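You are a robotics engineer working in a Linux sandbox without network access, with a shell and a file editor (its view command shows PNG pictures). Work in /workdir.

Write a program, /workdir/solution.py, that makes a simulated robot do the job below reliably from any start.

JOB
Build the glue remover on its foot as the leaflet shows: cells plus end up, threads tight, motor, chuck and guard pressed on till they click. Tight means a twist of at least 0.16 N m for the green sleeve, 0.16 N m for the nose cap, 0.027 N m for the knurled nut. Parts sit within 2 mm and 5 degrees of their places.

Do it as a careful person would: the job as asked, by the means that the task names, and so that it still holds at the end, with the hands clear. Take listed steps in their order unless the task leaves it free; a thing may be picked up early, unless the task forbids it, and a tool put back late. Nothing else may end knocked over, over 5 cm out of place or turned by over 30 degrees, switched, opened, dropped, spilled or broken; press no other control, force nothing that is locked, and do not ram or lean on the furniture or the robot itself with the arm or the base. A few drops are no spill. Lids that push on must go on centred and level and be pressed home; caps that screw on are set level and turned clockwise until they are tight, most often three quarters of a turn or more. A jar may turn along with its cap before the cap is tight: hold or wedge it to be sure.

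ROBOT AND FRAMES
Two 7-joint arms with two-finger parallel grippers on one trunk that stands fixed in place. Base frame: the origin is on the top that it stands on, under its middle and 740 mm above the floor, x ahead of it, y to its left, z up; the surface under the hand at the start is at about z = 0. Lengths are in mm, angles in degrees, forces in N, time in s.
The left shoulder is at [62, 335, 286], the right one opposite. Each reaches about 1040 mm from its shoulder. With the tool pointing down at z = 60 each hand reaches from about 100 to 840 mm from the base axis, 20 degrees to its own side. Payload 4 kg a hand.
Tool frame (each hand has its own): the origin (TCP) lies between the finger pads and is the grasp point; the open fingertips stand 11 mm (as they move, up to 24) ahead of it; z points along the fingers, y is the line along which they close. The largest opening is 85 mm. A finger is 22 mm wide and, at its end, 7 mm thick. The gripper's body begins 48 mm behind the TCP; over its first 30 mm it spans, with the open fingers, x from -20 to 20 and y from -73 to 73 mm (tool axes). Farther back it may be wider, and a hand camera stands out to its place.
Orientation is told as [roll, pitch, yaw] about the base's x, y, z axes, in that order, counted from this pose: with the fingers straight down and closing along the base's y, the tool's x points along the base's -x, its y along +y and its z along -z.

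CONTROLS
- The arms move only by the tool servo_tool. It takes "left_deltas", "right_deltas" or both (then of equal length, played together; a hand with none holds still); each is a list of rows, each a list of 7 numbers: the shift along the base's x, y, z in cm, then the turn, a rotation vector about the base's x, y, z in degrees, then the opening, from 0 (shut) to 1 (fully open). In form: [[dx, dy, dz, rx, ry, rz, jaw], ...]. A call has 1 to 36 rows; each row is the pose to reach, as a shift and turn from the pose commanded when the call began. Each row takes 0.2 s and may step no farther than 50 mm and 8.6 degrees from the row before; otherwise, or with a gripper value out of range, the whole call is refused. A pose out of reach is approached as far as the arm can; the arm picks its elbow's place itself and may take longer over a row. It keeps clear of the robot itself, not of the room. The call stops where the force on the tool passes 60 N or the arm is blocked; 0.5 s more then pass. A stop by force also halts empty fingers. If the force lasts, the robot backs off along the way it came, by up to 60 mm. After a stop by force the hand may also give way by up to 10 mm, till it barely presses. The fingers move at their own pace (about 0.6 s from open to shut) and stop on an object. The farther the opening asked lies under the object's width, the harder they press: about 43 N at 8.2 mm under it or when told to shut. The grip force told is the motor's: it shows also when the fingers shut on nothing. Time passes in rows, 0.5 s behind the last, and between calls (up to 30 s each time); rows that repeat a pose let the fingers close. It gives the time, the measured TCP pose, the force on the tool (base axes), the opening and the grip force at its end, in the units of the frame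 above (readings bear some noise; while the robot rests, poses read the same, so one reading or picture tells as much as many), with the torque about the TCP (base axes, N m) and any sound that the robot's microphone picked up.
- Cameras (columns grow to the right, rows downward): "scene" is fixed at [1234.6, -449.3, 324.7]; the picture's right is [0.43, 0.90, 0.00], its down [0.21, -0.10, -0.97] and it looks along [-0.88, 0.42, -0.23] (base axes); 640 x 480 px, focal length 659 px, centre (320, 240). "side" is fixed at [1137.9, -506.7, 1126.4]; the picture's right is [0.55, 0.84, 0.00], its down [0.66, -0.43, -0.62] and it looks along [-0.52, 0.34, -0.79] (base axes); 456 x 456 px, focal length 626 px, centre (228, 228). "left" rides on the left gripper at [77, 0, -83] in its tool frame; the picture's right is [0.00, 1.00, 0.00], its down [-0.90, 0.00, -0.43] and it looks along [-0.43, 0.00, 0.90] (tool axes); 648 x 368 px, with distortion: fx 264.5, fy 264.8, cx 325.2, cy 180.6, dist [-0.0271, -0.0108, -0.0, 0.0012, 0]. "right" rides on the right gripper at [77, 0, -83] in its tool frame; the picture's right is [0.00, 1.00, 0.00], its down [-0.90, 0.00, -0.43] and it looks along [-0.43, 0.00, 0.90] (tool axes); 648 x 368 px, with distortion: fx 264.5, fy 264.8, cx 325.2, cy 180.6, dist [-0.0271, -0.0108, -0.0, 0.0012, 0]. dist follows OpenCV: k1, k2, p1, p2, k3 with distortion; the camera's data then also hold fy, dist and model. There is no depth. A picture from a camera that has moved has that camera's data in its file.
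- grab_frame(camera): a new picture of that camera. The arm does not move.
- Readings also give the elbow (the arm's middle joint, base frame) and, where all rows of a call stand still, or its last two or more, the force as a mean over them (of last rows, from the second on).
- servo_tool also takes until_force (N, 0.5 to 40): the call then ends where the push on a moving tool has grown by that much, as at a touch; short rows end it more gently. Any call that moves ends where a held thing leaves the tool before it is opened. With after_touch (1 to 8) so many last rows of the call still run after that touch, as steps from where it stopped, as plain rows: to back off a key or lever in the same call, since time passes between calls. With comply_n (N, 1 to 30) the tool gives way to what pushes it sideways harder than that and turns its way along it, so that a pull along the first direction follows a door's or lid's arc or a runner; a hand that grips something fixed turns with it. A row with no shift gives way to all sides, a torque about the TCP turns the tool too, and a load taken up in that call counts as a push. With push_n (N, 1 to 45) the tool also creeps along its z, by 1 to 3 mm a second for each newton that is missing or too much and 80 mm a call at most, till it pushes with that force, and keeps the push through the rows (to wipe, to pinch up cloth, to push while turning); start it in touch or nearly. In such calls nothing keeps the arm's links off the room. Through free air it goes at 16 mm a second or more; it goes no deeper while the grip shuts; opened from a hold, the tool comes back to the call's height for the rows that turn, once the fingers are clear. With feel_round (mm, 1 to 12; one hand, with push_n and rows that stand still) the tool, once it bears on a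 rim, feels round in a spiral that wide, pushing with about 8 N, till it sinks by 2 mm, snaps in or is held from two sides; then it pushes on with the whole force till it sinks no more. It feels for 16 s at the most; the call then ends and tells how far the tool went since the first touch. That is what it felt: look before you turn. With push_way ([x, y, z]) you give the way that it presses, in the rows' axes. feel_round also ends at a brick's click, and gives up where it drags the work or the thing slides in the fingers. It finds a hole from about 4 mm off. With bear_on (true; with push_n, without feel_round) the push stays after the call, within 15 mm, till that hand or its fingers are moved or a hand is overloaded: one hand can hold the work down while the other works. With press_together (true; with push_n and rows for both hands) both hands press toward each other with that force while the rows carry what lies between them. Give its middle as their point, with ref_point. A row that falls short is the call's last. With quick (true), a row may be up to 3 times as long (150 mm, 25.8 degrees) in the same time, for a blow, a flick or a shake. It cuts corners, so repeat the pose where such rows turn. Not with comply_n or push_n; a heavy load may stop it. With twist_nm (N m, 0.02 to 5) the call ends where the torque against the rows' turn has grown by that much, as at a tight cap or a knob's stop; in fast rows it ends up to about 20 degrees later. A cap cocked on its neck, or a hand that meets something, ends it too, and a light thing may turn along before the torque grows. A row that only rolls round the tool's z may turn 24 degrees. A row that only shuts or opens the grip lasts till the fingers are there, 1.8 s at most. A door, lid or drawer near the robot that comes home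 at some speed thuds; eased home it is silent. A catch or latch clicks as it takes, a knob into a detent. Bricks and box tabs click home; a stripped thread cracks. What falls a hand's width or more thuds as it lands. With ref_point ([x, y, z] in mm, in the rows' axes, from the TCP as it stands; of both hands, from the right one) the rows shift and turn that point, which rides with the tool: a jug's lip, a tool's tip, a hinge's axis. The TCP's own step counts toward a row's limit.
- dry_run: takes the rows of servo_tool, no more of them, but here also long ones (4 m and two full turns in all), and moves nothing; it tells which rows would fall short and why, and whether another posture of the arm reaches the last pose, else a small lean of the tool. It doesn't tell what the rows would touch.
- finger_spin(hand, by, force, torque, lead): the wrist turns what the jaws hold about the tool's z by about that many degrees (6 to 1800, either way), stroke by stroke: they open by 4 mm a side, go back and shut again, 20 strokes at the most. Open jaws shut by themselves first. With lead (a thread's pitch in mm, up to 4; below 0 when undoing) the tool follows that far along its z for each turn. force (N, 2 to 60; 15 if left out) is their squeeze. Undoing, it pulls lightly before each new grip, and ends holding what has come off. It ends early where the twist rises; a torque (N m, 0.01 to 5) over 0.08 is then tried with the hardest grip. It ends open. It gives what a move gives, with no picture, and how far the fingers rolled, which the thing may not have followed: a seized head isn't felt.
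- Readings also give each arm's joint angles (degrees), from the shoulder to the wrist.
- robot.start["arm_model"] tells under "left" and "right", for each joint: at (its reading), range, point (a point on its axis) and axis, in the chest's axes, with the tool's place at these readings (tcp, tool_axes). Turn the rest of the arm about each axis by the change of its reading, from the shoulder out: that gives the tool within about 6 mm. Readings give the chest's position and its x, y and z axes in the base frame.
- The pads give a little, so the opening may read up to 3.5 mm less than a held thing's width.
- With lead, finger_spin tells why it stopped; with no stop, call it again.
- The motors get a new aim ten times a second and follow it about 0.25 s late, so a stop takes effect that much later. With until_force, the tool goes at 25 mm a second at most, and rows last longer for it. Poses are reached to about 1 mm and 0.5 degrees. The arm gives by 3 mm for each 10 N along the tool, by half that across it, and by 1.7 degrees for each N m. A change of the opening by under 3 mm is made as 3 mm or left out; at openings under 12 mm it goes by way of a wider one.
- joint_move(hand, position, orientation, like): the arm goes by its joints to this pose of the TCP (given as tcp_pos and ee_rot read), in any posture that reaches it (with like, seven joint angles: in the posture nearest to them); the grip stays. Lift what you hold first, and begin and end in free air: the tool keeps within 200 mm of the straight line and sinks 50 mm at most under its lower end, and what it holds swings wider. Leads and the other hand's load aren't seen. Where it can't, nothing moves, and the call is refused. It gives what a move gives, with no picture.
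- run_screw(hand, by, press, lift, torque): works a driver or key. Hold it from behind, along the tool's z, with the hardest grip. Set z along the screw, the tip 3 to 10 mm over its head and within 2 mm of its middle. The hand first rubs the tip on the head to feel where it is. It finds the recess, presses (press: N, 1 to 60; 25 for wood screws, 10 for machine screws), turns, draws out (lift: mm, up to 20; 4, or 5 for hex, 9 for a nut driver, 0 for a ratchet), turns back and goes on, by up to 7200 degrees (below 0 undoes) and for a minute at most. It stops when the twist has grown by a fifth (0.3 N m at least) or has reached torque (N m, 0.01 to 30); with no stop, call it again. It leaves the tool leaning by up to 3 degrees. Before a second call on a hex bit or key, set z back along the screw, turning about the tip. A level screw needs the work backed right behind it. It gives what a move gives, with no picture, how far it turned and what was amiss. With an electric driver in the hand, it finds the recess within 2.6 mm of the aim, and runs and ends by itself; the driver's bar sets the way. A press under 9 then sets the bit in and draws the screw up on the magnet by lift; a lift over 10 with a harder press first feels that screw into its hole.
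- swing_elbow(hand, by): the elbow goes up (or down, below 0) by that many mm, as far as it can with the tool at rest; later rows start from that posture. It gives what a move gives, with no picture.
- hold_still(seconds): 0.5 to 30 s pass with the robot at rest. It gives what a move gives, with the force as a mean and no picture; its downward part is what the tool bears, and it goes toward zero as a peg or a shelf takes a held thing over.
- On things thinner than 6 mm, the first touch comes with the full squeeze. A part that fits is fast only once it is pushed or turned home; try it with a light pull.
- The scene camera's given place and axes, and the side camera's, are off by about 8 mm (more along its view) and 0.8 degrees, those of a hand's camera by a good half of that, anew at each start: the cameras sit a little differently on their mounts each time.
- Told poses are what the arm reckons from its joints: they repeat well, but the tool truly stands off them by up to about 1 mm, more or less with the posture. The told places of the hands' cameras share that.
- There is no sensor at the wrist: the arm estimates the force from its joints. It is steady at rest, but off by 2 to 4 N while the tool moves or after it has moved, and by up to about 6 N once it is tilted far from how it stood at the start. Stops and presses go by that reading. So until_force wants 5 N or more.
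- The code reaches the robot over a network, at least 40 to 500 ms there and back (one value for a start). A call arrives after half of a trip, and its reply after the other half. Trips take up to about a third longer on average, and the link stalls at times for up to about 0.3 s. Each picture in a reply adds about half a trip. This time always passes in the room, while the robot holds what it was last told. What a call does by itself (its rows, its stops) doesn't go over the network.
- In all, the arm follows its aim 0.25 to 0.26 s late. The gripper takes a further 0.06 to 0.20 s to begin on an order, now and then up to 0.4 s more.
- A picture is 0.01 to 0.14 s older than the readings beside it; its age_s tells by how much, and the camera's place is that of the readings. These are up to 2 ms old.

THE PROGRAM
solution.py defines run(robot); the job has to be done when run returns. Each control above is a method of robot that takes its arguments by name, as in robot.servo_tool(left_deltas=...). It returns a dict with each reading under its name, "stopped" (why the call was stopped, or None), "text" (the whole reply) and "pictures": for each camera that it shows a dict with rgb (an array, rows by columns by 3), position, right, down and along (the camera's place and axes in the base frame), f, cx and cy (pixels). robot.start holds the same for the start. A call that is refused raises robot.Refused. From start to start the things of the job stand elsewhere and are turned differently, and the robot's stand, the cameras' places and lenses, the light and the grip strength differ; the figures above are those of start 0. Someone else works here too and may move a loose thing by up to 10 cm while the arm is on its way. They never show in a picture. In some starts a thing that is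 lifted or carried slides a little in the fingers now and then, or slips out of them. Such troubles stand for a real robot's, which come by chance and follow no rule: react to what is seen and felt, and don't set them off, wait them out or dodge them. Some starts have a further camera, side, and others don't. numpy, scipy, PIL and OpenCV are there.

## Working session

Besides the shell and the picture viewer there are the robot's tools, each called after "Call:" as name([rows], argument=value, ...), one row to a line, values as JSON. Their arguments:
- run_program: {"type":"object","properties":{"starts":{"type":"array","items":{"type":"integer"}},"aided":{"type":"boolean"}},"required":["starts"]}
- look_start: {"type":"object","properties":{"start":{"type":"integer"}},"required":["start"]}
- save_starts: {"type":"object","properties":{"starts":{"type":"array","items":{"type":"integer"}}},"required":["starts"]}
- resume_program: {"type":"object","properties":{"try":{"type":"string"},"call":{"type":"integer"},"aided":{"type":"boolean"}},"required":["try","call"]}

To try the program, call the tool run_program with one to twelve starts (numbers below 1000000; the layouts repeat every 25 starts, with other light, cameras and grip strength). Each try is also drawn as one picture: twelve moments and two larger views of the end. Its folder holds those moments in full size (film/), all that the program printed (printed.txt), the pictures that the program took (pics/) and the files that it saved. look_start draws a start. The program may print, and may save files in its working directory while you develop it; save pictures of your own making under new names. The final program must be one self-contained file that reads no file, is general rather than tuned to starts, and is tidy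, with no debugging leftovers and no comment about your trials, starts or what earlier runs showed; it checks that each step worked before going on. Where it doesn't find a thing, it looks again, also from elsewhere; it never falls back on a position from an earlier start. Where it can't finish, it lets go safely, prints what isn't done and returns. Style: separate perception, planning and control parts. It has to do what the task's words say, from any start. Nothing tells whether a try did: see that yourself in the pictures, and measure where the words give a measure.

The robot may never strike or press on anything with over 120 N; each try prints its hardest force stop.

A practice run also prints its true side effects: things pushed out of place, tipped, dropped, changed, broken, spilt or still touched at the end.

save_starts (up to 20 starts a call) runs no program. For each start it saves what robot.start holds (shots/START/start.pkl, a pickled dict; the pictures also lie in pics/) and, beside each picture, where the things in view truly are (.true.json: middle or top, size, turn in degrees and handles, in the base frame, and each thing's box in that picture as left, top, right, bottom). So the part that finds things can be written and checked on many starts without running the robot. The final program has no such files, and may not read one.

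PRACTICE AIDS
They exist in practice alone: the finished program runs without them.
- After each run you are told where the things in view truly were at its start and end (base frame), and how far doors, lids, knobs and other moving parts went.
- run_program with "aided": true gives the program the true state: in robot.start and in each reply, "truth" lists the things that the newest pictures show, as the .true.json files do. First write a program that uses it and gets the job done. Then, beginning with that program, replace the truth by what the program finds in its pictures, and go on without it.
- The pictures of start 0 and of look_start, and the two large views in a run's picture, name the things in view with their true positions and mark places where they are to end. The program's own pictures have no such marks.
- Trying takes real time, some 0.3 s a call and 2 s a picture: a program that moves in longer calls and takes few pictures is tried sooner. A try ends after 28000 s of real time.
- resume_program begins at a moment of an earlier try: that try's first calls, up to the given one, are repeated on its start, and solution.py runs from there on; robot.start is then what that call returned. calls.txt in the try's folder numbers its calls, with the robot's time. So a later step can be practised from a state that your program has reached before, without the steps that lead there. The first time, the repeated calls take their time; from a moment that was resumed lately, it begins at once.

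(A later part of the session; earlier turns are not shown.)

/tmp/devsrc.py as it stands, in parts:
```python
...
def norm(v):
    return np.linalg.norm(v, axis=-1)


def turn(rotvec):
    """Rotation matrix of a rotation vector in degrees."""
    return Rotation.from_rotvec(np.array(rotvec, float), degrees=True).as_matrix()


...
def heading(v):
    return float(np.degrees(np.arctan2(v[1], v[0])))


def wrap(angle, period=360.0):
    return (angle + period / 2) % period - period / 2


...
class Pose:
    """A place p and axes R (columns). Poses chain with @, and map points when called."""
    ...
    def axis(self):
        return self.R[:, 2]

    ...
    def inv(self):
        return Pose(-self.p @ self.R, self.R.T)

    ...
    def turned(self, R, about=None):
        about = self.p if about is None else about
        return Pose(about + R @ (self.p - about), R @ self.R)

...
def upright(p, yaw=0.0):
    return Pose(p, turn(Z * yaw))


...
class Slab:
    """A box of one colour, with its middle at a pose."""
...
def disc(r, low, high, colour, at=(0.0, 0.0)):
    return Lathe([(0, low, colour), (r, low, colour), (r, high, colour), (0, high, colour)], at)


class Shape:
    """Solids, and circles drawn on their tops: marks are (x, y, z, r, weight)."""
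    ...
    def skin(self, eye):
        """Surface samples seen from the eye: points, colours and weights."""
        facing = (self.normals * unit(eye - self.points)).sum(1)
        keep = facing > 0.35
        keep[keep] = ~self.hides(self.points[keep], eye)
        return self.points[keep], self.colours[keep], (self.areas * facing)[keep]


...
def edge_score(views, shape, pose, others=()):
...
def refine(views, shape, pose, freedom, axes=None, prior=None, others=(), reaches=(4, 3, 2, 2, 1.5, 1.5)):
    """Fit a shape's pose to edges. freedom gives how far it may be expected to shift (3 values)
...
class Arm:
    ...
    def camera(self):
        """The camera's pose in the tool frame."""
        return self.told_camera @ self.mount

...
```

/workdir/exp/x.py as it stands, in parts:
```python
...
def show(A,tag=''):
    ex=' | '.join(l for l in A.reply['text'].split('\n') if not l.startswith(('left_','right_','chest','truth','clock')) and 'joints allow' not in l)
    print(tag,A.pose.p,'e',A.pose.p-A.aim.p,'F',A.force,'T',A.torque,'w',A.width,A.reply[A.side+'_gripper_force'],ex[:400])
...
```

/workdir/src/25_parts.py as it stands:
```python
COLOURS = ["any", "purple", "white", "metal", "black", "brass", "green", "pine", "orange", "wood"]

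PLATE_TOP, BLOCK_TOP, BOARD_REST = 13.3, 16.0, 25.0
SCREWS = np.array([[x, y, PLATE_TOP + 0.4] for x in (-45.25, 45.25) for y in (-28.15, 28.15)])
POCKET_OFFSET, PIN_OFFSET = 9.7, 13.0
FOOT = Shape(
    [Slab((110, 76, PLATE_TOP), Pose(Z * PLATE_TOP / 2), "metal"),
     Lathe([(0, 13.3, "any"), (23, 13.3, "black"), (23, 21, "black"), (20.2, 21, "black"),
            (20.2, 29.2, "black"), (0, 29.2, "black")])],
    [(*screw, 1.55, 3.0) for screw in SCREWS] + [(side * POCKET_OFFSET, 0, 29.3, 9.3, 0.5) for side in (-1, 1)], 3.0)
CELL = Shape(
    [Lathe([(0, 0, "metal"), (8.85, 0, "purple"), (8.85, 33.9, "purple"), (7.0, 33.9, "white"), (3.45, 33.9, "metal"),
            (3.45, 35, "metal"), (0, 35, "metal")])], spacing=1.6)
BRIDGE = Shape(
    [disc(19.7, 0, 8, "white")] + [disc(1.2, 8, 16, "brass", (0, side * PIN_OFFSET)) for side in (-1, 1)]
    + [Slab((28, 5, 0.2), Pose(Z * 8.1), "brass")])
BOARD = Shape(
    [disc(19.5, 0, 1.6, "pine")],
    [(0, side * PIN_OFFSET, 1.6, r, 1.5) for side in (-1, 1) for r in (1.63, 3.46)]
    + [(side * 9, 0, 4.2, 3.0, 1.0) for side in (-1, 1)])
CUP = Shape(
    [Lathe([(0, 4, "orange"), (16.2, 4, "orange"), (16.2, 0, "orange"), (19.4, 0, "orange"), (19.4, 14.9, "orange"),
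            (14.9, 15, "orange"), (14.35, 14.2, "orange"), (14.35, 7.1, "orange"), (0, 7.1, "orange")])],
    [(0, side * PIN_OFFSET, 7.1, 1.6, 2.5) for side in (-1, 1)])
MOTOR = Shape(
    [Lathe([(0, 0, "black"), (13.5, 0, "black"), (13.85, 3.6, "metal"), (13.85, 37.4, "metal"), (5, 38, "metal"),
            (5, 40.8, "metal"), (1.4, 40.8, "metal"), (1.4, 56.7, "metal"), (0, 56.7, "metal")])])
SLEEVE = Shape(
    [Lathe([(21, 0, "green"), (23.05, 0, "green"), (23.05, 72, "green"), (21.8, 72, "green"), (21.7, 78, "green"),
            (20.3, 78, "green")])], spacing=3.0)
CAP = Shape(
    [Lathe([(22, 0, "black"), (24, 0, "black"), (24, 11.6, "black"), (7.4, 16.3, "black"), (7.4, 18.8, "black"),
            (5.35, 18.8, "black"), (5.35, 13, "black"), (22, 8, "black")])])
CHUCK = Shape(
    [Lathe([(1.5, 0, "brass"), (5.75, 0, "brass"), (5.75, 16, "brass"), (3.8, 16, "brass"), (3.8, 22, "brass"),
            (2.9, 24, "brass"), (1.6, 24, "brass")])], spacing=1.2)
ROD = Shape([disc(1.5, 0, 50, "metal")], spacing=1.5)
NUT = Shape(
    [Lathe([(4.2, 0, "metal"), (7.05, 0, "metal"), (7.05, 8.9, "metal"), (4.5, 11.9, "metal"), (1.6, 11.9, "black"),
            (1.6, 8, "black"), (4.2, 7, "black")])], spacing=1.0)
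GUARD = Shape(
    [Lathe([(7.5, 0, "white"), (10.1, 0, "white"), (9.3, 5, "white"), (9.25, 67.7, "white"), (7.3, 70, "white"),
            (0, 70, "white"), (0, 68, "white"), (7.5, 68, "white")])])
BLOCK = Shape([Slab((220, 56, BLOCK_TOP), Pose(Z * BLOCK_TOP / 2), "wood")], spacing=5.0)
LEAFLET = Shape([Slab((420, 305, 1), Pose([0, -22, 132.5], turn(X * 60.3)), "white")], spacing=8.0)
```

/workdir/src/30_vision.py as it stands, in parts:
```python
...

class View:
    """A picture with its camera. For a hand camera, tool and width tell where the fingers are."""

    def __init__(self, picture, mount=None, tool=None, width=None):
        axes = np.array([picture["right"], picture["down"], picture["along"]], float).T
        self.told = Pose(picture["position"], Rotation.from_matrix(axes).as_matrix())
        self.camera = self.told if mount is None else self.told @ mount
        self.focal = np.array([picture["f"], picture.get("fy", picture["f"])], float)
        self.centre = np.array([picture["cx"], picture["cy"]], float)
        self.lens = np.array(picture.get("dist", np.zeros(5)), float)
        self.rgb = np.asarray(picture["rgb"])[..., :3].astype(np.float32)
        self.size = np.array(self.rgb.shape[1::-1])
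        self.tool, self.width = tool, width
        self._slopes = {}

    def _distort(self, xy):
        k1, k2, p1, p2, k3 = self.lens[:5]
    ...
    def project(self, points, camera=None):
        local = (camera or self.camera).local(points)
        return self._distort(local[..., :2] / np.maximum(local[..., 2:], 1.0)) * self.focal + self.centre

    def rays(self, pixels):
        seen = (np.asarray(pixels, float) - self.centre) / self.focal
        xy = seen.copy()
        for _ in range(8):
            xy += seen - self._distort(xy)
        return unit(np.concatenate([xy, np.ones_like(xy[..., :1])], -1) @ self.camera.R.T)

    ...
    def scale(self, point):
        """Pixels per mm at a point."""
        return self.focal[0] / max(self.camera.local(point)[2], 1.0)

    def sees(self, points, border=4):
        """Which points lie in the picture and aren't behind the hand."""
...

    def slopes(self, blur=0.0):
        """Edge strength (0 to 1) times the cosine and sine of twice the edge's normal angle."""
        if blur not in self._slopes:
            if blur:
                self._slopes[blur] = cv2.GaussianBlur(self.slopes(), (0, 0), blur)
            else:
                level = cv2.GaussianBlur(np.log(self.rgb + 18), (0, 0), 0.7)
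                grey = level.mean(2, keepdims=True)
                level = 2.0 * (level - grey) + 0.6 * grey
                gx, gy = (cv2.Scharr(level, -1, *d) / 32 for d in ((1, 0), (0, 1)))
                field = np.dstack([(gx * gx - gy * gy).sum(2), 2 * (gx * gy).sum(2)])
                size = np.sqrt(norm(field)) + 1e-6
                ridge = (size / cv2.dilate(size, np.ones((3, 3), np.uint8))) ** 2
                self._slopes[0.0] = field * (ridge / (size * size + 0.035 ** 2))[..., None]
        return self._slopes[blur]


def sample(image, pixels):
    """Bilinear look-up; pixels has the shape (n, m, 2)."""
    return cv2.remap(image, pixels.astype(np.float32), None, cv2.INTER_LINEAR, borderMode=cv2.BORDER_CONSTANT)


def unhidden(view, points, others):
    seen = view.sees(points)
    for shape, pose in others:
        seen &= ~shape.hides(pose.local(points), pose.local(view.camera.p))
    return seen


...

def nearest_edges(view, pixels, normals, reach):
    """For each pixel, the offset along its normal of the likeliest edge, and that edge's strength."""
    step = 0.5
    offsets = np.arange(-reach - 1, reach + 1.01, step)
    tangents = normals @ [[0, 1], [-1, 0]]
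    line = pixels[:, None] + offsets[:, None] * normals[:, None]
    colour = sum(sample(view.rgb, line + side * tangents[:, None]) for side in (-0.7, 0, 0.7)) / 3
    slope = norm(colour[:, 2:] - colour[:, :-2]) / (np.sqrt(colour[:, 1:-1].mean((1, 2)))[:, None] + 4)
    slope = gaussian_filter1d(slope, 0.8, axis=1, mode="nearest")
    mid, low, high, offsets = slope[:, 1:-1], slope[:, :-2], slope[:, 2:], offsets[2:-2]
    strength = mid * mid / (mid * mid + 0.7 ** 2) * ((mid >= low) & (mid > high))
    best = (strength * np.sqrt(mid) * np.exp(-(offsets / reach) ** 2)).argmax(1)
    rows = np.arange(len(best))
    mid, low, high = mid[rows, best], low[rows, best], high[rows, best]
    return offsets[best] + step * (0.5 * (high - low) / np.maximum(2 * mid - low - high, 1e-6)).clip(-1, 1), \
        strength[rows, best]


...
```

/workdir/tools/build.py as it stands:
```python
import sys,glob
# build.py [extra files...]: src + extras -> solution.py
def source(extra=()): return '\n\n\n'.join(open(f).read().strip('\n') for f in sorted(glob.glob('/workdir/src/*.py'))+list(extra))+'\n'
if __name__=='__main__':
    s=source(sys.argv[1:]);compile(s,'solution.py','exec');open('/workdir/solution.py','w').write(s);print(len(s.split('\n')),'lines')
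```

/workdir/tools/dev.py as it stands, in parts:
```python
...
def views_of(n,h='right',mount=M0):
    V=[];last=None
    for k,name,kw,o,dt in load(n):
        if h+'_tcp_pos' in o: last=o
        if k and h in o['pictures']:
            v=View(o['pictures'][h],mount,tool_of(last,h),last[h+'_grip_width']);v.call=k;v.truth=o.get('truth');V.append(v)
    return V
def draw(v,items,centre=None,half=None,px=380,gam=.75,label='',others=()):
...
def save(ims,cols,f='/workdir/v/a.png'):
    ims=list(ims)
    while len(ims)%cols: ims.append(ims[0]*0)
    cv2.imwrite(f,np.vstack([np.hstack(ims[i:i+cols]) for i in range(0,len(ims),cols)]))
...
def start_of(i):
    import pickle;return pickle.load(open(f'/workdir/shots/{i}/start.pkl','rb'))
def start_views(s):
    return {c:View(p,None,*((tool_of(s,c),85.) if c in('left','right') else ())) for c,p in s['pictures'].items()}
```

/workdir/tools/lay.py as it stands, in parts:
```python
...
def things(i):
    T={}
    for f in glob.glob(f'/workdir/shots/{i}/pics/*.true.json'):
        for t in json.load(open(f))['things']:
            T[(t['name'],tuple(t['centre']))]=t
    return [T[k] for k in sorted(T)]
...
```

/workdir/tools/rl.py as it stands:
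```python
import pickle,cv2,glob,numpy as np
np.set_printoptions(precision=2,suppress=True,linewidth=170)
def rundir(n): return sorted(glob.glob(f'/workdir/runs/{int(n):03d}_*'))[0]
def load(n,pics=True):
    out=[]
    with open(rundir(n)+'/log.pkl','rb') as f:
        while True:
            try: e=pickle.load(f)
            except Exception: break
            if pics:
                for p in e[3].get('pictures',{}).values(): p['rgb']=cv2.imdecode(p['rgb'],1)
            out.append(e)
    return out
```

View /workdir/v/a.png

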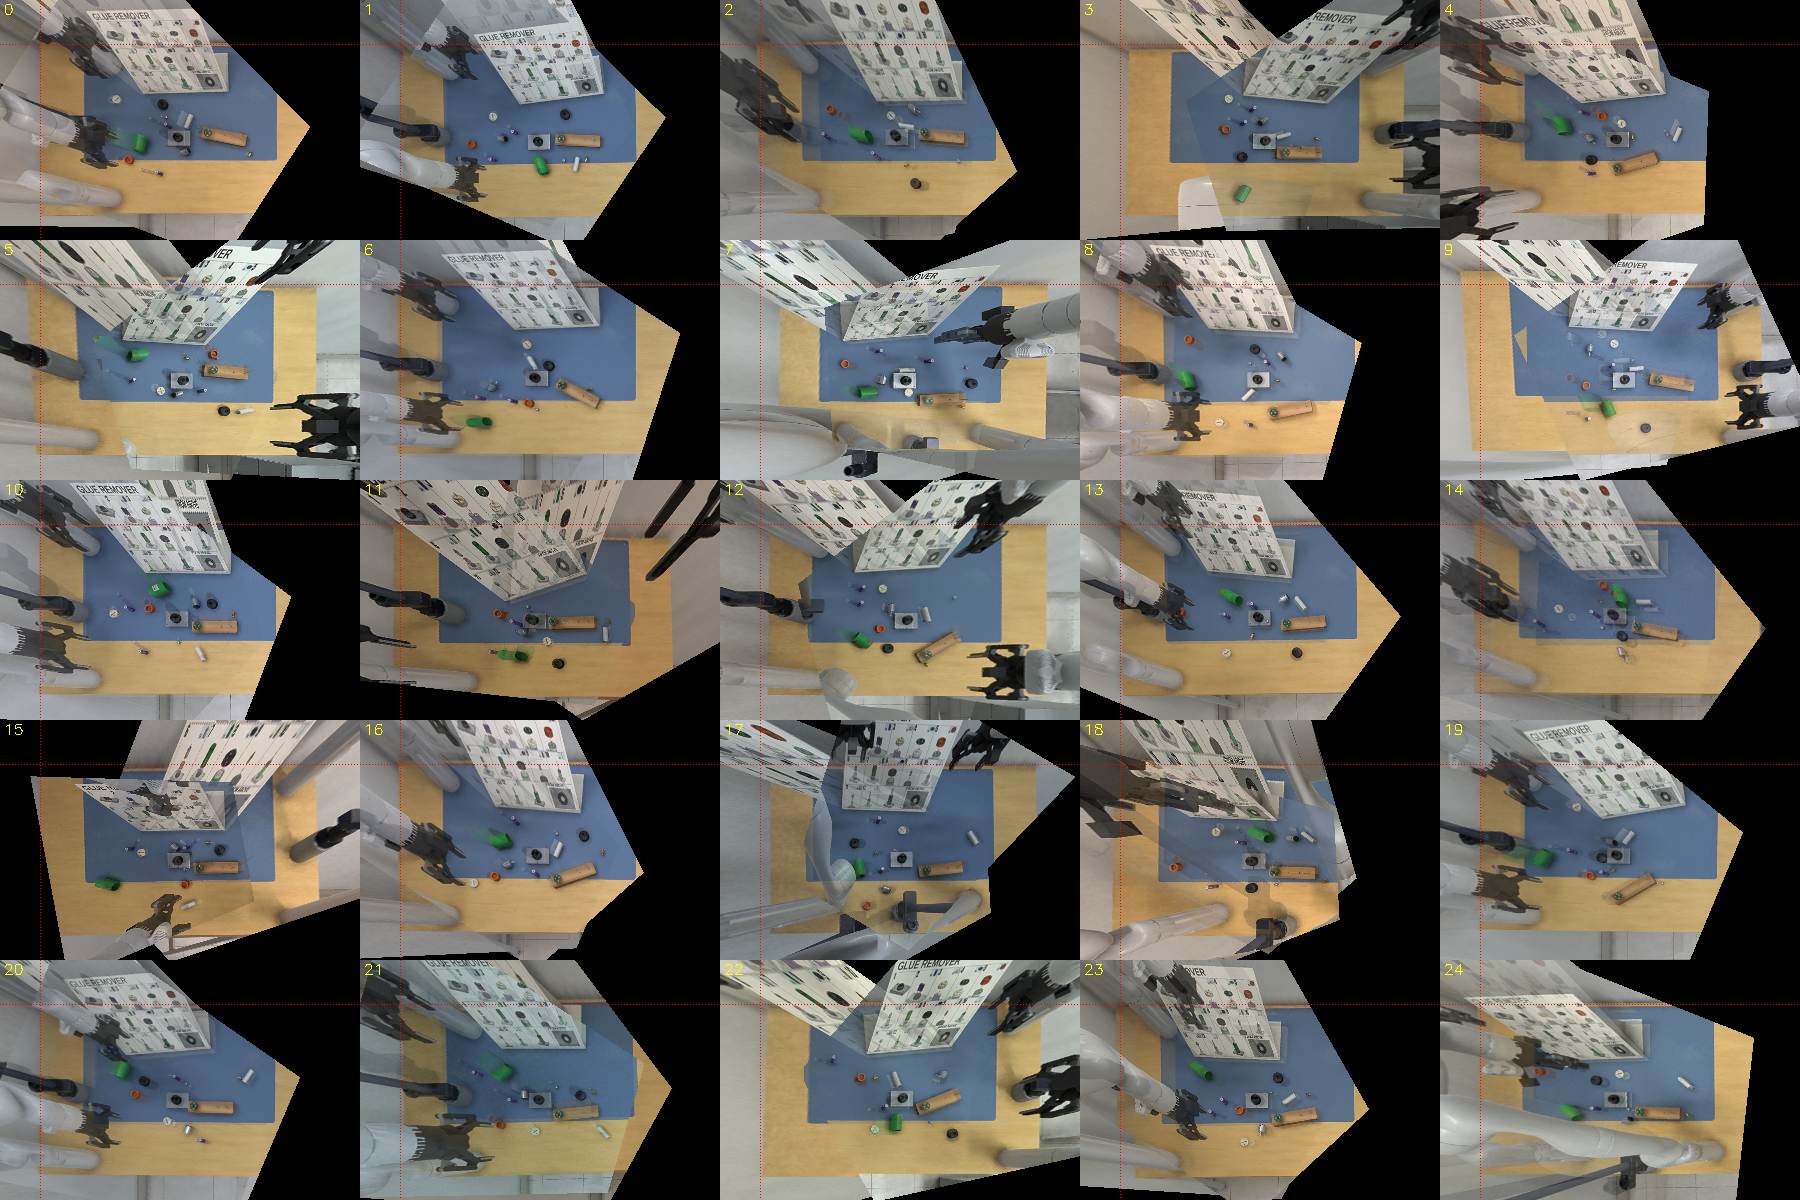

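```bash
cd /workdir
python3 - <<'E'
import re
p='/workdir/src/30_vision.py';s=open(p).read()
s=s.replace('''class View:
    """A picture with its camera. For a hand camera, tool and width tell where the fingers are."""

    def __init__(self, picture, mount=None, tool=None, width=None):
''','''def tints_of(rgb):
    """log(R/G), log(B/G) and the log of the brightness of each pixel."""
    level = np.log(cv2.GaussianBlur(np.asarray(rgb, np.float32)[..., :3], (0, 0), 0.6) + 4)
    return np.dstack([level[..., 0] - level[..., 1], level[..., 2] - level[..., 1], level.mean(2)])


def mat_tint(rgb):
    """The blue mat's tint in a picture, which tells the camera's colour cast and gain."""
    tint, pixels = np.array([-0.21, 0.2, 4.65], np.float32), tints_of(rgb)[::3, ::3].reshape(-1, 3)
    for radius in (0.16, 0.1, 0.06, 0.05):
        near = norm(pixels[:, :2] - tint[:2]) < radius
        if near.sum() > 100:
            tint = np.median(pixels[near], 0)
    return tint


class View:
    """A picture with its camera. For a hand camera, tool and width tell where the fingers are."""

    def __init__(self, picture, mount=None, tool=None, width=None, mat=None):
''')
s=s.replace('''        self.tool, self.width = tool, width
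        self._slopes = {}
''','''        self.tool, self.width = tool, width
        self.mat = mat_tint(self.rgb) if mat is None else mat
        self._slopes, self._densities = {}, {}
''')
s=s.replace('''        return self.focal[0] / max(self.camera.local(point)[2], 1.0)
''','''        return self.focal[0] / np.maximum(self.camera.local(point)[..., 2], 1.0)
''')
s=s.replace('''    def slopes(self, blur=0.0):
''','''    def uncovered(self, things):
        """A mask of the pixels that show neither the hand nor these things."""
        grid = np.dstack(np.meshgrid(*(np.arange(1.5, n, 4) for n in self.size)))
        mask = self.sees(self.camera.p + 300 * self.rays(grid.reshape(-1, 2)), 0).reshape(grid.shape[:2])
        mask = cv2.resize(mask.astype(np.uint8), tuple(self.size), interpolation=cv2.INTER_NEAREST)
        for shape, pose in things:
            local = self.camera.local(pose(shape.points))
            ahead = local[:, 2] > 0.4 * norm(local)
            if ahead.sum() > 2:
                hull = cv2.convexHull(np.round(self.project(pose(shape.points[ahead]))).astype(np.int32))
                cv2.fillConvexPoly(mask, hull, 0)
                cv2.polylines(mask, [hull], True, 0, 3)
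        return mask.astype(np.float32)

    def _density(self, colour):
        if colour not in self._densities:
            tints = tints_of(self.rgb) - self.mat
            self._densities[colour] = sum(
                row[6] * np.exp(-0.5 * (((tints - row[:3]) / row[3:6]) ** 2).sum(-1)) / row[3:6].prod()
                for row in np.array(TINTS[colour], np.float32))
        return self._densities[colour]

    def likeness(self, colour):
        """For each pixel, the odds (0 to 1) that it shows this colour and not the ground."""
        density = self._density(colour)
        return density / (density + sum(self._density(other) for other in GROUND if other != colour) + 1.0)

    def slopes(self, blur=0.0):
''')
s=s.replace('''def nearest_edges(''','''def colour_score(views, shape, pose, others=()):
    got = total = 0.0
    for view in views:
        points, colours, weights = shape.skin(pose.local(view.camera.p))
        points = pose(points)
        weights = weights * unhidden(view, points, others) * view.scale(points)
        for colour in set(colours[weights > 0]) - {COLOURS.index("any")}:
            own = colours == colour
            got += weights[own] @ sample(view.likeness(COLOURS[colour]), view.project(points[own])[None])[0]
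            total += weights[own].sum()
    return got / (total + 1e-6)


def nearest_edges(''')
open(p,'w').write(s)
p='/workdir/src/25_parts.py';s=open(p).read()
s=s.replace('''COLOURS = ["any", "purple", "white", "metal", "black", "brass", "green", "pine", "orange", "wood"]
''','''# Each colour is a mix of rows: mean and spread of its tint (see tints_of) from the mat's, and share.
TINTS = {
    "mat": [(0, 0, -0.1, .05, .05, .35, .7), (.02, -.03, -.7, .06, .07, .4, .3)],
    "table": [(.37, -.61, .3, .04, .06, .35, 1)],
    "block": [(.41, -.5, .1, .04, .06, .35, 1)],
    "white": [(.2, -.25, .55, .06, .09, .3, 1)],
    "metal": [(.19, -.21, 0, .07, .09, .7, 1)],
    "black": [(.19, -.21, -1.3, .12, .14, .45, 1)],
    "purple": [(.33, .3, -.6, .15, .2, .5, 1)],
    "pine": [(-.15, -.35, -.5, .2, .15, .5, 1)],
    "green": [(-.7, -.88, -.4, .25, .2, .5, 1)],
    "orange": [(.83, -.8, -.3, .2, .2, .5, 1)],
    "brass": [(.35, -.9, -.2, .12, .25, .7, 1)]}
GROUND = ("mat", "table", "block")
COLOURS = ["any", *TINTS]
''')
s=s.replace('"wood")','"block")')
s=s.replace('''LEAFLET = Shape([Slab((420, 305, 1), Pose([0, -22, 132.5], turn(X * 60.3)), "white")], spacing=8.0)''','''LEAFLET = Shape([Slab((420, 305, 1), Pose([0, -22, 132.5], turn(X * 60.3)), "white"),
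                 Slab((420, 190, 1), Pose([0, 2, 0.5]), "any")], spacing=8.0)
SCREW = Shape([disc(3.4, -0.4, 0, "metal")], [(0, 0, 0, 1.55, 3.0)], 1.0)
POST = Shape([disc(56, 0, 280, "any")], spacing=12.0)

# The table top in the frame of the foot, which is bolted to it. Walls stand behind it and to its left.
TABLE_LOW, TABLE_HIGH = np.array([-700.0, -370.0]), np.array([700.0, 480.0])''')
open(p,'w').write(s)
E
python3 - <<'E'
exec(open('/workdir/tools/dev.py').read())
V=views_of(5);F=upright([399.3,-35.2,.4],.1)
V=[v for v in V if v.sees(F(SCREWS)).all()];print(len(V),[round(v.camera.p[2]) for v in V])
ims=[draw(v,[],F(SCREWS[k%4]),12,250) for k,v in enumerate(V[:10])]+[draw(v,[(FOOT,F)],px=250) for v in V[:5]]
s=start_of(13);W=start_views(s);ims+=[draw(W[c],[],[520,-40,14],90,250) for c in W];ims+=[draw(start_views(start_of(17))['scene'],[(LEAFLET,upright([611,81,0],-92))],px=250)]
save(ims,5)
E
```

```text
12 [151, 151, 151, 151, 151, 151, 150, 241, 180, 111, 188, 188]
```

View /workdir/v/a.png

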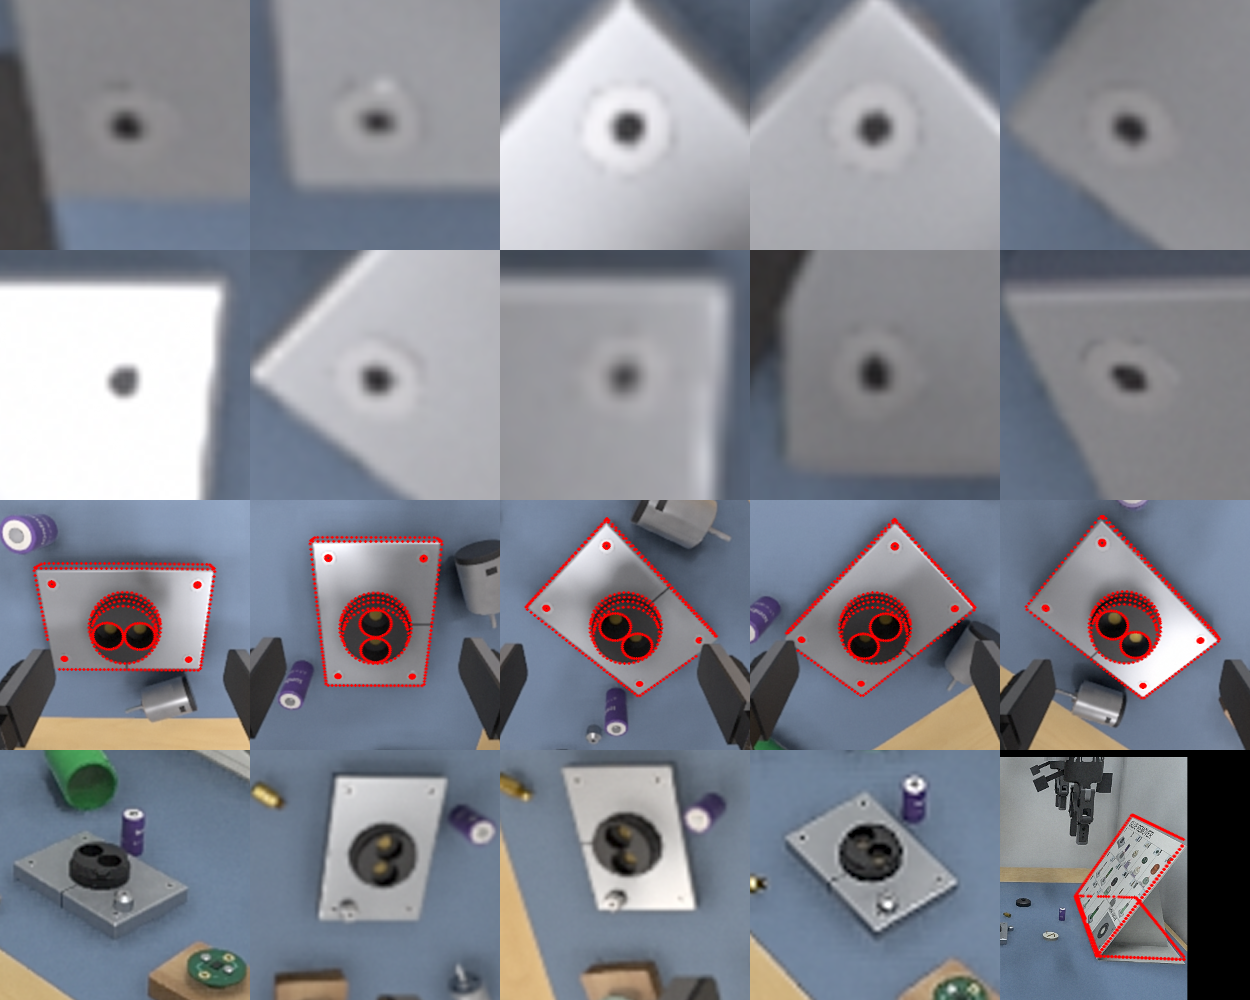

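```bash
cd /workdir; python3 - <<'E'
p='/workdir/src/25_parts.py';s=open(p).read()
s=s.replace('''LEAFLET = Shape([Slab((420, 305, 1), Pose([0, -22, 132.5], turn(X * 60.3)), "white"),
                 Slab((420, 190, 1), Pose([0, 2, 0.5]), "any")], spacing=8.0)
SCREW = Shape([disc(3.4, -0.4, 0, "metal")], [(0, 0, 0, 1.55, 3.0)], 1.0)
''','''LEAFLET = Shape([Slab((420, 305, 1), Pose([0, -22, 132.5], turn(X * 60.3)), "white")], spacing=8.0)
LEAFLET_STAND = Shape([Slab((420, 190, 2), Pose([0, 2, 1]), "any")], spacing=12.0)
''')
s+='''


class Part:
    """A part of the kit. It ends with its bottom at the height seat, offset along the foot's x."""

    def __init__(self, name, shape, colours, seat, offset=0.0, rolls=False, keyed=False):
        self.name, self.shape, self.colours, self.seat, self.offset = name, shape, colours, seat, offset
        self.rolls, self.keyed = rolls, keyed
        self.radius, self.height = float(shape.solids[0].rz[:, 0].max()), float(shape.solids[0].rz[:, 1].max())

    def resting(self, way, p=(0, 0, 0), yaw=0.0):
        """The pose with the part's middle over p, on a top at p's height; way is up, down or side."""
        R = turn(Z * yaw) @ turn(Y * {"up": 0, "side": 90, "down": 180}[way])
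        lift = {"up": 0.0, "side": self.radius, "down": self.shape.high[2]}[way]
        return Pose(np.array(p, float) + Z * lift - (R @ self.shape.middle) * [1, 1, 0], R)


def way_of(pose):
    return "up" if pose.axis[2] > 0.7 else "down" if pose.axis[2] < -0.7 else "side"


PARTS = [
    Part("first cell", CELL, ("purple", "white"), 18.0, -POCKET_OFFSET, rolls=True),
    Part("second cell", CELL, ("purple", "white"), 18.0, POCKET_OFFSET, rolls=True),
    Part("contact bridge", BRIDGE, ("white",), 49.0, keyed=True),
    Part("round board", BOARD, ("pine", "metal"), 57.0, keyed=True),
    Part("motor cup", CUP, ("orange",), 58.6, keyed=True),
    Part("motor", MOTOR, ("metal", "black"), 66.0, rolls=True),
    Part("green sleeve", SLEEVE, ("green",), 22.0, rolls=True),
    Part("nose cap", CAP, ("black",), 94.0),
    Part("brass chuck", CHUCK, ("brass",), 114.0, rolls=True),
    Part("steel rod", ROD, ("metal",), 124.0, rolls=True),
    Part("knurled nut", NUT, ("metal",), 130.0, rolls=True),
    Part("rod guard", GUARD, ("white",), 110.0, rolls=True)]
'''
open(p,'w').write(s)
E
cat > src/35_search.py <<'E'
# ======================================================================================
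# Perception: searching the table for things
# ======================================================================================

GRAIN = 2.0
FLAT = [6, 6, 0, 0, 0, 0]
FLAT_TURNING = [6, 6, 0, 0, 0, 8]


def plan_grid(frame, low, high):
    """A grid of points on the table, between two corners given in a frame."""
    x, y = np.meshgrid(*(np.arange(a, b, GRAIN) for a, b in zip(low, high)))
    return frame(np.dstack([x, y, 0 * x]))


def plan_evidence(views, masks, colours, points):
    """How much the pictures show these colours at each point of a grid."""
    got, total = np.zeros(points.shape[:2], np.float32), 1e-2
    for view, mask in zip(views, masks):
        pixels, local = view.project(points), view.camera.local(points)
        weight = sample(mask, pixels) * (local[..., 2] > 0.5 * norm(local)) * (view.focal[0] / norm(local)) ** 2
        got += weight * sample(np.max([view.likeness(colour) for colour in colours], 0), pixels)
        total = total + weight
    return got / total


def footprint(points):
    """A filter that answers to a patch in the form of these points, with nothing round it."""
    half = int(norm(points[:, :2]).max() / GRAIN) + 6
    fine = np.zeros((8 * half + 4, 8 * half + 4), np.uint8)
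    for x, y in np.round(points[:, :2] * 4 / GRAIN + 4 * half + 1.5).astype(int):
        fine[y, x] = 1
    gap = int(np.clip(half, 9, 31)) // 2 * 2 + 1
    fine = cv2.morphologyEx(fine, cv2.MORPH_CLOSE, np.ones((gap, gap), np.uint8))
    ring = cv2.dilate(fine, cv2.getStructuringElement(cv2.MORPH_ELLIPSE, (33, 33))) - fine
    return cv2.resize((fine / fine.sum() - 0.8 * ring / ring.sum()).astype(np.float32) * 16, None, fx=0.25, fy=0.25,
                      interpolation=cv2.INTER_AREA)


def patches(evidence, grid, points, yaws, count):
    """The likeliest places and yaws of a thing with these points, from a plan of evidence."""
    grid_yaw = heading(grid[0, 1] - grid[0, 0])
    answers = np.array([cv2.filter2D(evidence, -1, footprint(points @ turn(Z * yaw).T), borderType=cv2.BORDER_CONSTANT)
                        for yaw in yaws])
    best, found = answers.max(0), []
    for _ in range(count):
        row, col = np.unravel_index(best.argmax(), best.shape)
        if best[row, col] < 0.12:
            break
        found.append((grid[row, col], grid_yaw + yaws[answers[:, row, col].argmax()]))
        cv2.circle(best, (int(col), int(row)), int(norm(points[:, :2]).max() / GRAIN) + 3, 0, -1)
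    return found


def best_views(views, shape, pose, others=(), count=3):
    """The views that show most of a thing, and largest."""
    points = pose(shape.points[::max(1, len(shape.points) // 40)])
    shown = np.array([unhidden(view, points, others).mean() for view in views])
    worth = shown ** 2 * [view.scale(pose.p) for view in views]
    return [views[k] for k in np.argsort(-worth)[:count] if shown[k] > 0.4 and worth[k] > 0.4 * worth.max()]


def rating(views, shape, pose, others=()):
    """How well the pictures agree with a thing at this pose, from 0 to 1."""
    return max(edge_score(views, shape, pose, others), 0.0) * colour_score(views, shape, pose, others) ** 0.5


def settle(views, shape, pose, freedom, others=()):
    """Fit a guessed pose to the views that show it best. Gives its rating and the pose."""
    views = best_views(views, shape, pose, others)
    pose = refine(views, shape, pose, freedom, others=others, reaches=(5, 3.5, 2.5, 2, 1.5))
    return rating(views, shape, pose, others), pose


def search_foot(views, grid):
    """The foot's rating and pose, but for a half turn."""
    evidence = plan_evidence(views, [view.uncovered([]) for view in views], ("metal", "black"), grid + Z * PLATE_TOP)
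    guesses = patches(evidence, grid, FOOT.points, np.arange(0, 180, 6), 5)
    fits = [settle([view], FOOT, upright(p, yaw), [12, 12, 0, 0, 0, 5]) for p, yaw in guesses for view in views]
    return max(fits, key=lambda fit: fit[0], default=(0.0, None))


def facing_mat(views, foot):
    """The foot's pose turned so that its y points across the wide part of the mat."""
    def mat_behind(frame):
        grid = plan_grid(frame, (-400, 125), (400, 200))
        return plan_evidence(views, [view.uncovered([]) for view in views], ("mat",), grid).mean()

    return max((foot, foot.turned(turn(Z * 180))), key=mat_behind)


def search_leaflet(views, foot):
    """The leaflet's pose, from the line where it meets the mat behind the foot."""
    grid = plan_grid(foot, (-480, 40), (480, 400))
    mat = plan_evidence(views, [view.uncovered([]) for view in views], ("mat",), grid)
    paper = plan_evidence(views, [view.uncovered([]) for view in views], ("white", "metal"), grid + Z * 10)
    along, across = np.meshgrid(np.arange(-130, 131) * GRAIN, np.arange(-80, 81) * GRAIN)
    best = []
    for yaw in range(-30, 31, 2):
        x, y, _ = np.moveaxis(np.dstack([along, across, 0 * along]) @ turn(Z * yaw), -1, 0)
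        front, face = (np.abs(x) < 210) & (y < 0) & (y > -25), (np.abs(x) < 210) & (y > 4) & (y < 30)
        answer = sum(cv2.filter2D(plan, -1, (strip / strip.sum()).astype(np.float32), borderType=cv2.BORDER_CONSTANT)
                     for plan, strip in ((mat, front), (paper, face)))
        at = np.unravel_index(answer.argmax(), answer.shape)
        best.append((answer[at], upright(grid[at], foot.yaw + yaw) @ Pose(-Y * LEAFLET.low[1])))
    return refine(views, LEAFLET, max(best, key=lambda found: found[0])[1], [25, 8, 0, 0, 0, 2], foot.R,
                  reaches=(14, 10, 7, 5))


def screw_pixels(view, foot):
    """The dark sockets of the foot's screws in a picture, as (index, pixel)."""
    grey, found = np.log(view.rgb.mean(2) + 10), []
    for index, screw in enumerate(foot(SCREWS)):
        if view.sees(screw + 6 * np.array([X, Y, -X, -Y]), 8).all():
            size, guess = view.scale(screw), view.project(screw)
            dip = cv2.GaussianBlur(grey, (0, 0), 1.7 * size) - cv2.GaussianBlur(grey, (0, 0), 0.9 * size)
            offsets = np.dstack(np.meshgrid(*[np.linspace(-2.5, 2.5, 101) * size] * 2))
            depth = cv2.remap(dip, (guess + offsets).astype(np.float32), None, cv2.INTER_CUBIC)
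            if depth.max() > 0.04:
                weight = np.maximum(depth - 0.7 * depth.max(), 0)
                found.append((index, guess + (offsets * weight[..., None]).sum((0, 1)) / weight.sum()))
    return found


def solve_mount(sightings, foot):
    """How a hand's camera sits off its told place, and the foot's pose, from sightings of the screws
    as (view, index, pixel). Also gives the typical miss in pixels."""
    def unpack(x):
        return Pose(x[:3], turn(x[3:6])), upright(foot.p + x[6:9], foot.yaw + x[9])

    def misses(x):
        mount, place = unpack(x)
        return np.concatenate([view.project(place(SCREWS[index]), view.told @ mount) - pixel
                               for view, index, pixel in sightings])

    expected = np.array([6, 6, 6, 0.6, 0.6, 0.6, 30, 30, 0.7, 5])
    x = np.zeros(10)
    for width in (3.0, 0.6):
        x = least_squares(lambda x: np.r_[misses(x), 0.3 * x / expected], x, loss="soft_l1", f_scale=width).x
    return *unpack(x), float(np.median(np.abs(misses(x))))
E
cat > /tmp/t3.py <<'E'
exec(open('tools/dev.py').read())
from lay import things
import json;FE=json.load(open('tools/feet.json'))
for i in list(range(27))+[50]:
    t0=time.time();V=start_views(start_of(i));V.pop('side');V=list(V.values())
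    r,f=search_foot(V,plan_grid(Pose(),(120,-400),(850,400)));f=facing_mat(V,f);t1=time.time()
    l=search_leaflet(V,f);L=[t for t in things(i) if t['name']=='leaflet'][0];LP=upright([*L['centre'][:2],0],L['yaw']);e=LP.inv()@l;g=FE[str(i%25)]
    print(i,round(r,2),(f.p[:2]-g[:2]).round(),round(wrap(f.yaw-g[2]),1),'leaf',e,round(e.yaw,1),round(t1-t0,1),round(time.time()-t1,1))
E
python3 /tmp/t3.py
```

```text
0 0.67 [0. 0.] -0.0 leaf (-8.1, -2.6, -0.0) -0.2 1.4 0.5
1 0.63 [ -3. -12.] 0.8 leaf (4.7, 0.2, 0.0) 1.1 1.4 0.6
2 0.12 [-358.  340.] 129.6 leaf (-609.8, -163.4, -0.0) 91.4 1.2 0.6
3 0.45 [-18.   7.] -1.5 leaf (12.2, -1.6, 0.0) -0.3 1.3 0.5
4 0.58 [ 0. -0.] 0.0 leaf (-11.5, 2.3, 0.0) 0.1 1.3 0.5
5 0.63 [-0.  0.] 0.0 leaf (4.1, -0.5, 0.0) -0.8 1.3 0.5
6 0.64 [-0.  0.] -0.0 leaf (-4.7, 14.9, 0.0) 0.5 1.3 0.6
7 0.18 [ 15. -26.] -90.0 leaf (443.5, -196.0, -0.0) -73.2 1.4 0.7
8 0.65 [0. 0.] 0.0 leaf (9.6, 1.3, 0.0) 0.4 1.4 0.6
9 0.47 [ 25. -33.] -0.3 leaf (-79.3, 24.4, 0.0) -9.1 1.4 0.5
10 0.65 [-0. -0.] 0.0 leaf (5.6, 6.6, 0.0) 0.8 1.2 0.5
11 0.65 [ 0. -0.] 0.0 leaf (-5.1, -4.9, 0.0) 0.6 1.1 0.5
12 0.62 [  3. -11.] -0.5 leaf (24.9, 1.8, -0.0) -0.1 1.2 0.5
13 0.45 [  3. -12.] 0.0 leaf (-6.6, -4.6, -0.0) 1.9 1.1 0.5
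14 0.46 [  3. -11.] -0.2 leaf (-3.0, 2.0, -0.0) -0.3 1.2 0.5
15 0.53 [0. 0.] 0.2 leaf (6.5, -0.5, 0.0) -0.4 1.3 0.5
16 0.61 [-4.  6.] -0.8 leaf (6.8, 3.7, -0.0) 0.2 1.2 0.5
17 0.49 [  3. -33.] 0.4 leaf (8.1, -2.4, -0.0) -1.8 1.1 0.5
18 0.58 [0. 0.] 0.0 leaf (10.0, -0.7, -0.0) -1.8 1.1 0.6
19 0.59 [0. 0.] 0.0 leaf (-2.3, -2.4, 0.0) 0.0 1.3 0.6
20 0.59 [ 0. -0.] 0.1 leaf (0.2, 2.7, -0.0) 0.1 1.2 0.6
21 0.62 [-0.  0.] -0.1 leaf (1.9, 0.6, 0.0) -0.6 1.3 0.6
22 0.47 [-15.  11.] -0.6 leaf (3.3, 4.7, 0.0) 0.9 1.3 0.6
23 0.65 [-0.  0.] 0.0 leaf (0.7, -0.2, -0.0) -0.0 1.2 0.6
24 0.43 [ -7. -22.] -3.2 leaf (6.0, -2.8, -0.0) -0.2 1.3 0.6
25 0.6 [9. 2.] -0.2 leaf (4.0, 0.9, 0.0) -0.6 1.3 0.6
26 0.61 [ -3. -17.] 0.4 leaf (-2.2, -5.9, 0.0) -0.6 1.4 0.5
50 0.66 [-0. -3.] -0.5 leaf (5.7, 3.7, 0.0) -0.7 1.4 0.6
```

```bash
cd /workdir; python3 - <<'E'
p='/workdir/src/35_search.py';s=open(p).read()
a=s.index('def patches(');b=s.index('def best_views')
s=s[:a]+'''def patches(layers, grid, yaws, count):
    """The likeliest places and yaws of a thing. Each layer is a plan of evidence and the points that it should show."""
    answers = np.array([sum(cv2.filter2D(evidence, -1, footprint(points @ turn(Z * yaw).T),
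                                         borderType=cv2.BORDER_CONSTANT) for evidence, points in layers) for yaw in yaws])
    best, found = answers.max(0), []
    for _ in range(count):
        row, col = np.unravel_index(best.argmax(), best.shape)
        if best[row, col] < 0.12:
            break
        found.append((grid[row, col], heading(grid[0, 1] - grid[0, 0]) + yaws[answers[:, row, col].argmax()]))
        cv2.circle(best, (int(col), int(row)), int(norm(layers[0][1][:, :2]).max() / GRAIN) + 3, 0, -1)
    return found


'''+s[b:]
a=s.index('def search_foot(');b=s.index('def facing_mat')
s=s[:a]+'''def search_foot(view, grid):
    """The foot's rating and pose, but for a half turn."""
    mask = view.uncovered([])
    layers = [(plan_evidence([view], [mask], ("metal", "black"), grid + Z * PLATE_TOP), FOOT.points),
              (plan_evidence([view], [mask], ("black",), grid + Z * 24), FOOT.points[FOOT.points[:, 2] > 20])]
    fits = [settle([view], FOOT, upright(p, yaw), [12, 12, 0, 0, 0, 5])
            for p, yaw in patches(layers, grid, np.arange(0, 180, 6), 4)]
    return max(fits, key=lambda fit: fit[0], default=(0.0, None))


'''+s[b:]
s=s.replace('''    """The leaflet's pose, from''','''    """The leaflet's rating and pose, from''')
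s=s.replace('''    return refine(views, LEAFLET, max(best, key=lambda found: found[0])[1], [25, 8, 0, 0, 0, 2], foot.R,
                  reaches=(14, 10, 7, 5))''','''    answer, pose = max(best, key=lambda found: found[0])
    return answer / 2, refine(views, LEAFLET, pose, [25, 8, 0, 0, 0, 2], foot.R, reaches=(14, 10, 7, 5))''')
open(p,'w').write(s)
E
cat > /tmp/t3.py <<'E'
exec(open('tools/dev.py').read())
from lay import things
import json;FE=json.load(open('tools/feet.json'))
for i in list(range(27))+[50]:
    t0=time.time();V=start_views(start_of(i));V.pop('side');V=list(V.values());g=FE[str(i%25)]
    R=[search_foot(v,plan_grid(Pose(),(120,-400),(850,400))) for v in V];r,f=max(R,key=lambda r:r[0]);f=facing_mat(V,f);t1=time.time()
    L=[t for t in things(i) if t['name']=='leaflet'][0];LP=upright([*L['centre'][:2],0],L['yaw'])
    Q=[search_leaflet([v],f) for v in V]
    print(i,*['%.2f:%3.0f'%(r,norm(p.p[:2]-g[:2]) if p else -1) for r,p in R],round(wrap(f.yaw-g[2]),1),'leaf',*['%.2f:%3.0f/%.0f'%(r,*p.gap(LP)) for r,p in Q],round(t1-t0,1),round(time.time()-t1,1))
E
python3 /tmp/t3.py
```

```text
0 0.40:  2 0.67:  0 0.66: 10 -0.0 leaf 0.96: 21/0 0.92:  8/0 0.95:  4/0 3.0 1.3
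1 0.51: 13 0.65:  0 0.63: 12 0.0 leaf 0.97:  5/1 0.91: 16/0 0.94:  6/1 3.2 1.3
2 0.44: 37 0.54: 17 0.53:  0 -0.1 leaf 0.96: 19/0 0.88: 19/0 0.95:  7/0 3.2 1.4
3 0.45: 19 0.49:  5 0.56:  0 0.1 leaf 0.98:  8/0 0.96:  2/0 0.95: 16/0 3.2 1.3
4 0.34: 18 0.40:  9 0.58:  0 0.0 leaf 0.96: 39/1 0.91:  6/0 0.96:  2/0 3.2 1.4
5 0.44:  8 0.63:  0 0.61: 14 0.0 leaf 0.94: 40/1 0.81: 94/0 0.89: 72/1 3.1 1.3
6 0.49:  5 0.64:  0 0.58: 14 -0.0 leaf 0.97: 19/2 0.74: 21/1 0.95:  6/0 3.1 1.3
7 0.38: 36 0.20:276 0.21: 23 0.3 leaf 0.95: 28/2 0.88: 43/0 0.97:  4/0 2.9 1.2
8 0.43: 35 0.65:  0 0.62:  2 0.0 leaf 0.97: 37/1 0.82: 83/0 0.93:  8/0 2.8 1.2
9 0.47: 42 0.18:303 0.55:  0 0.1 leaf 0.97: 59/2 0.90: 39/1 0.80:136/0 2.9 1.1
10 0.44:  8 0.65:  0 0.61:  5 0.0 leaf 0.88: 81/0 0.85: 12/1 0.95:  5/1 2.7 1.2
11 0.36: 23 0.65:  0 0.61:  5 0.0 leaf 0.97: 13/2 0.91: 15/0 0.91: 52/0 2.8 1.2
12 0.52: 30 0.64:  0 0.62: 12 -0.0 leaf 0.95: 24/0 0.66: 43/25 0.92:  8/0 2.7 1.1
13 0.45: 13 0.62:  0 0.58: 11 -0.1 leaf 0.97: 18/1 0.93: 10/0 0.92:  5/0 2.8 1.1
14 0.45: 43 0.46: 11 0.50:  0 0.4 leaf 0.96: 38/1 0.90: 31/0 0.94:  4/0 2.6 1.0
15 0.45:  8 0.48:  2 0.53:  0 0.2 leaf 0.97:  7/1 0.95: 12/0 0.80: 88/1 2.5 1.2
16 0.48: 19 0.63:  0 0.61:  7 -0.0 leaf 0.97: 29/1 0.74: 56/1 0.95:  2/0 2.7 1.0
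17 0.48: 33 0.17:306 0.14:412 0.4 leaf 0.97: 20/0 0.96:  5/0 0.96:  8/0 2.6 1.1
18 0.50:  3 0.58:  0 0.25:232 0.0 leaf 0.83:161/6 0.94:  5/0 0.97: 11/0 2.6 1.1
19 0.45: 27 0.59:  0 0.58:  2 0.0 leaf 0.97: 27/1 0.86: 60/1 0.96:  4/0 2.7 1.1
20 0.37: 34 0.50:  6 0.59:  0 0.1 leaf 0.96: 33/1 0.84: 79/1 0.83: 29/0 2.7 1.1
21 0.46: 18 0.39: 11 0.62:  0 -0.1 leaf 0.95: 31/1 0.79:136/1 0.95:  7/1 2.6 1.1
22 0.47: 19 0.31:334 0.63:  0 0.0 leaf 0.98: 13/1 0.96:  5/0 0.91: 11/1 2.5 1.0
23 0.41: 33 0.65:  0 0.62:  3 0.0 leaf 0.97: 23/1 0.72:113/0 0.84:121/1 2.4 1.0
24 0.43: 23 0.48:  0 0.10:255 0.0 leaf 0.93: 29/2 0.93:  5/1 0.96:  6/0 2.5 1.0
25 0.48:  6 0.60:  9 0.60:  9 -0.2 leaf 0.97: 13/0 0.62: 60/0 0.88: 79/3 2.5 1.0
26 0.42: 13 0.65:  9 0.61: 17 0.8 leaf 0.97:  4/1 0.84:115/1 0.95: 11/1 2.6 1.0
50 0.39: 11 0.66:  3 0.65:  7 -0.5 leaf 0.96: 41/1 0.81:108/1 0.91: 57/0 2.4 1.0
```

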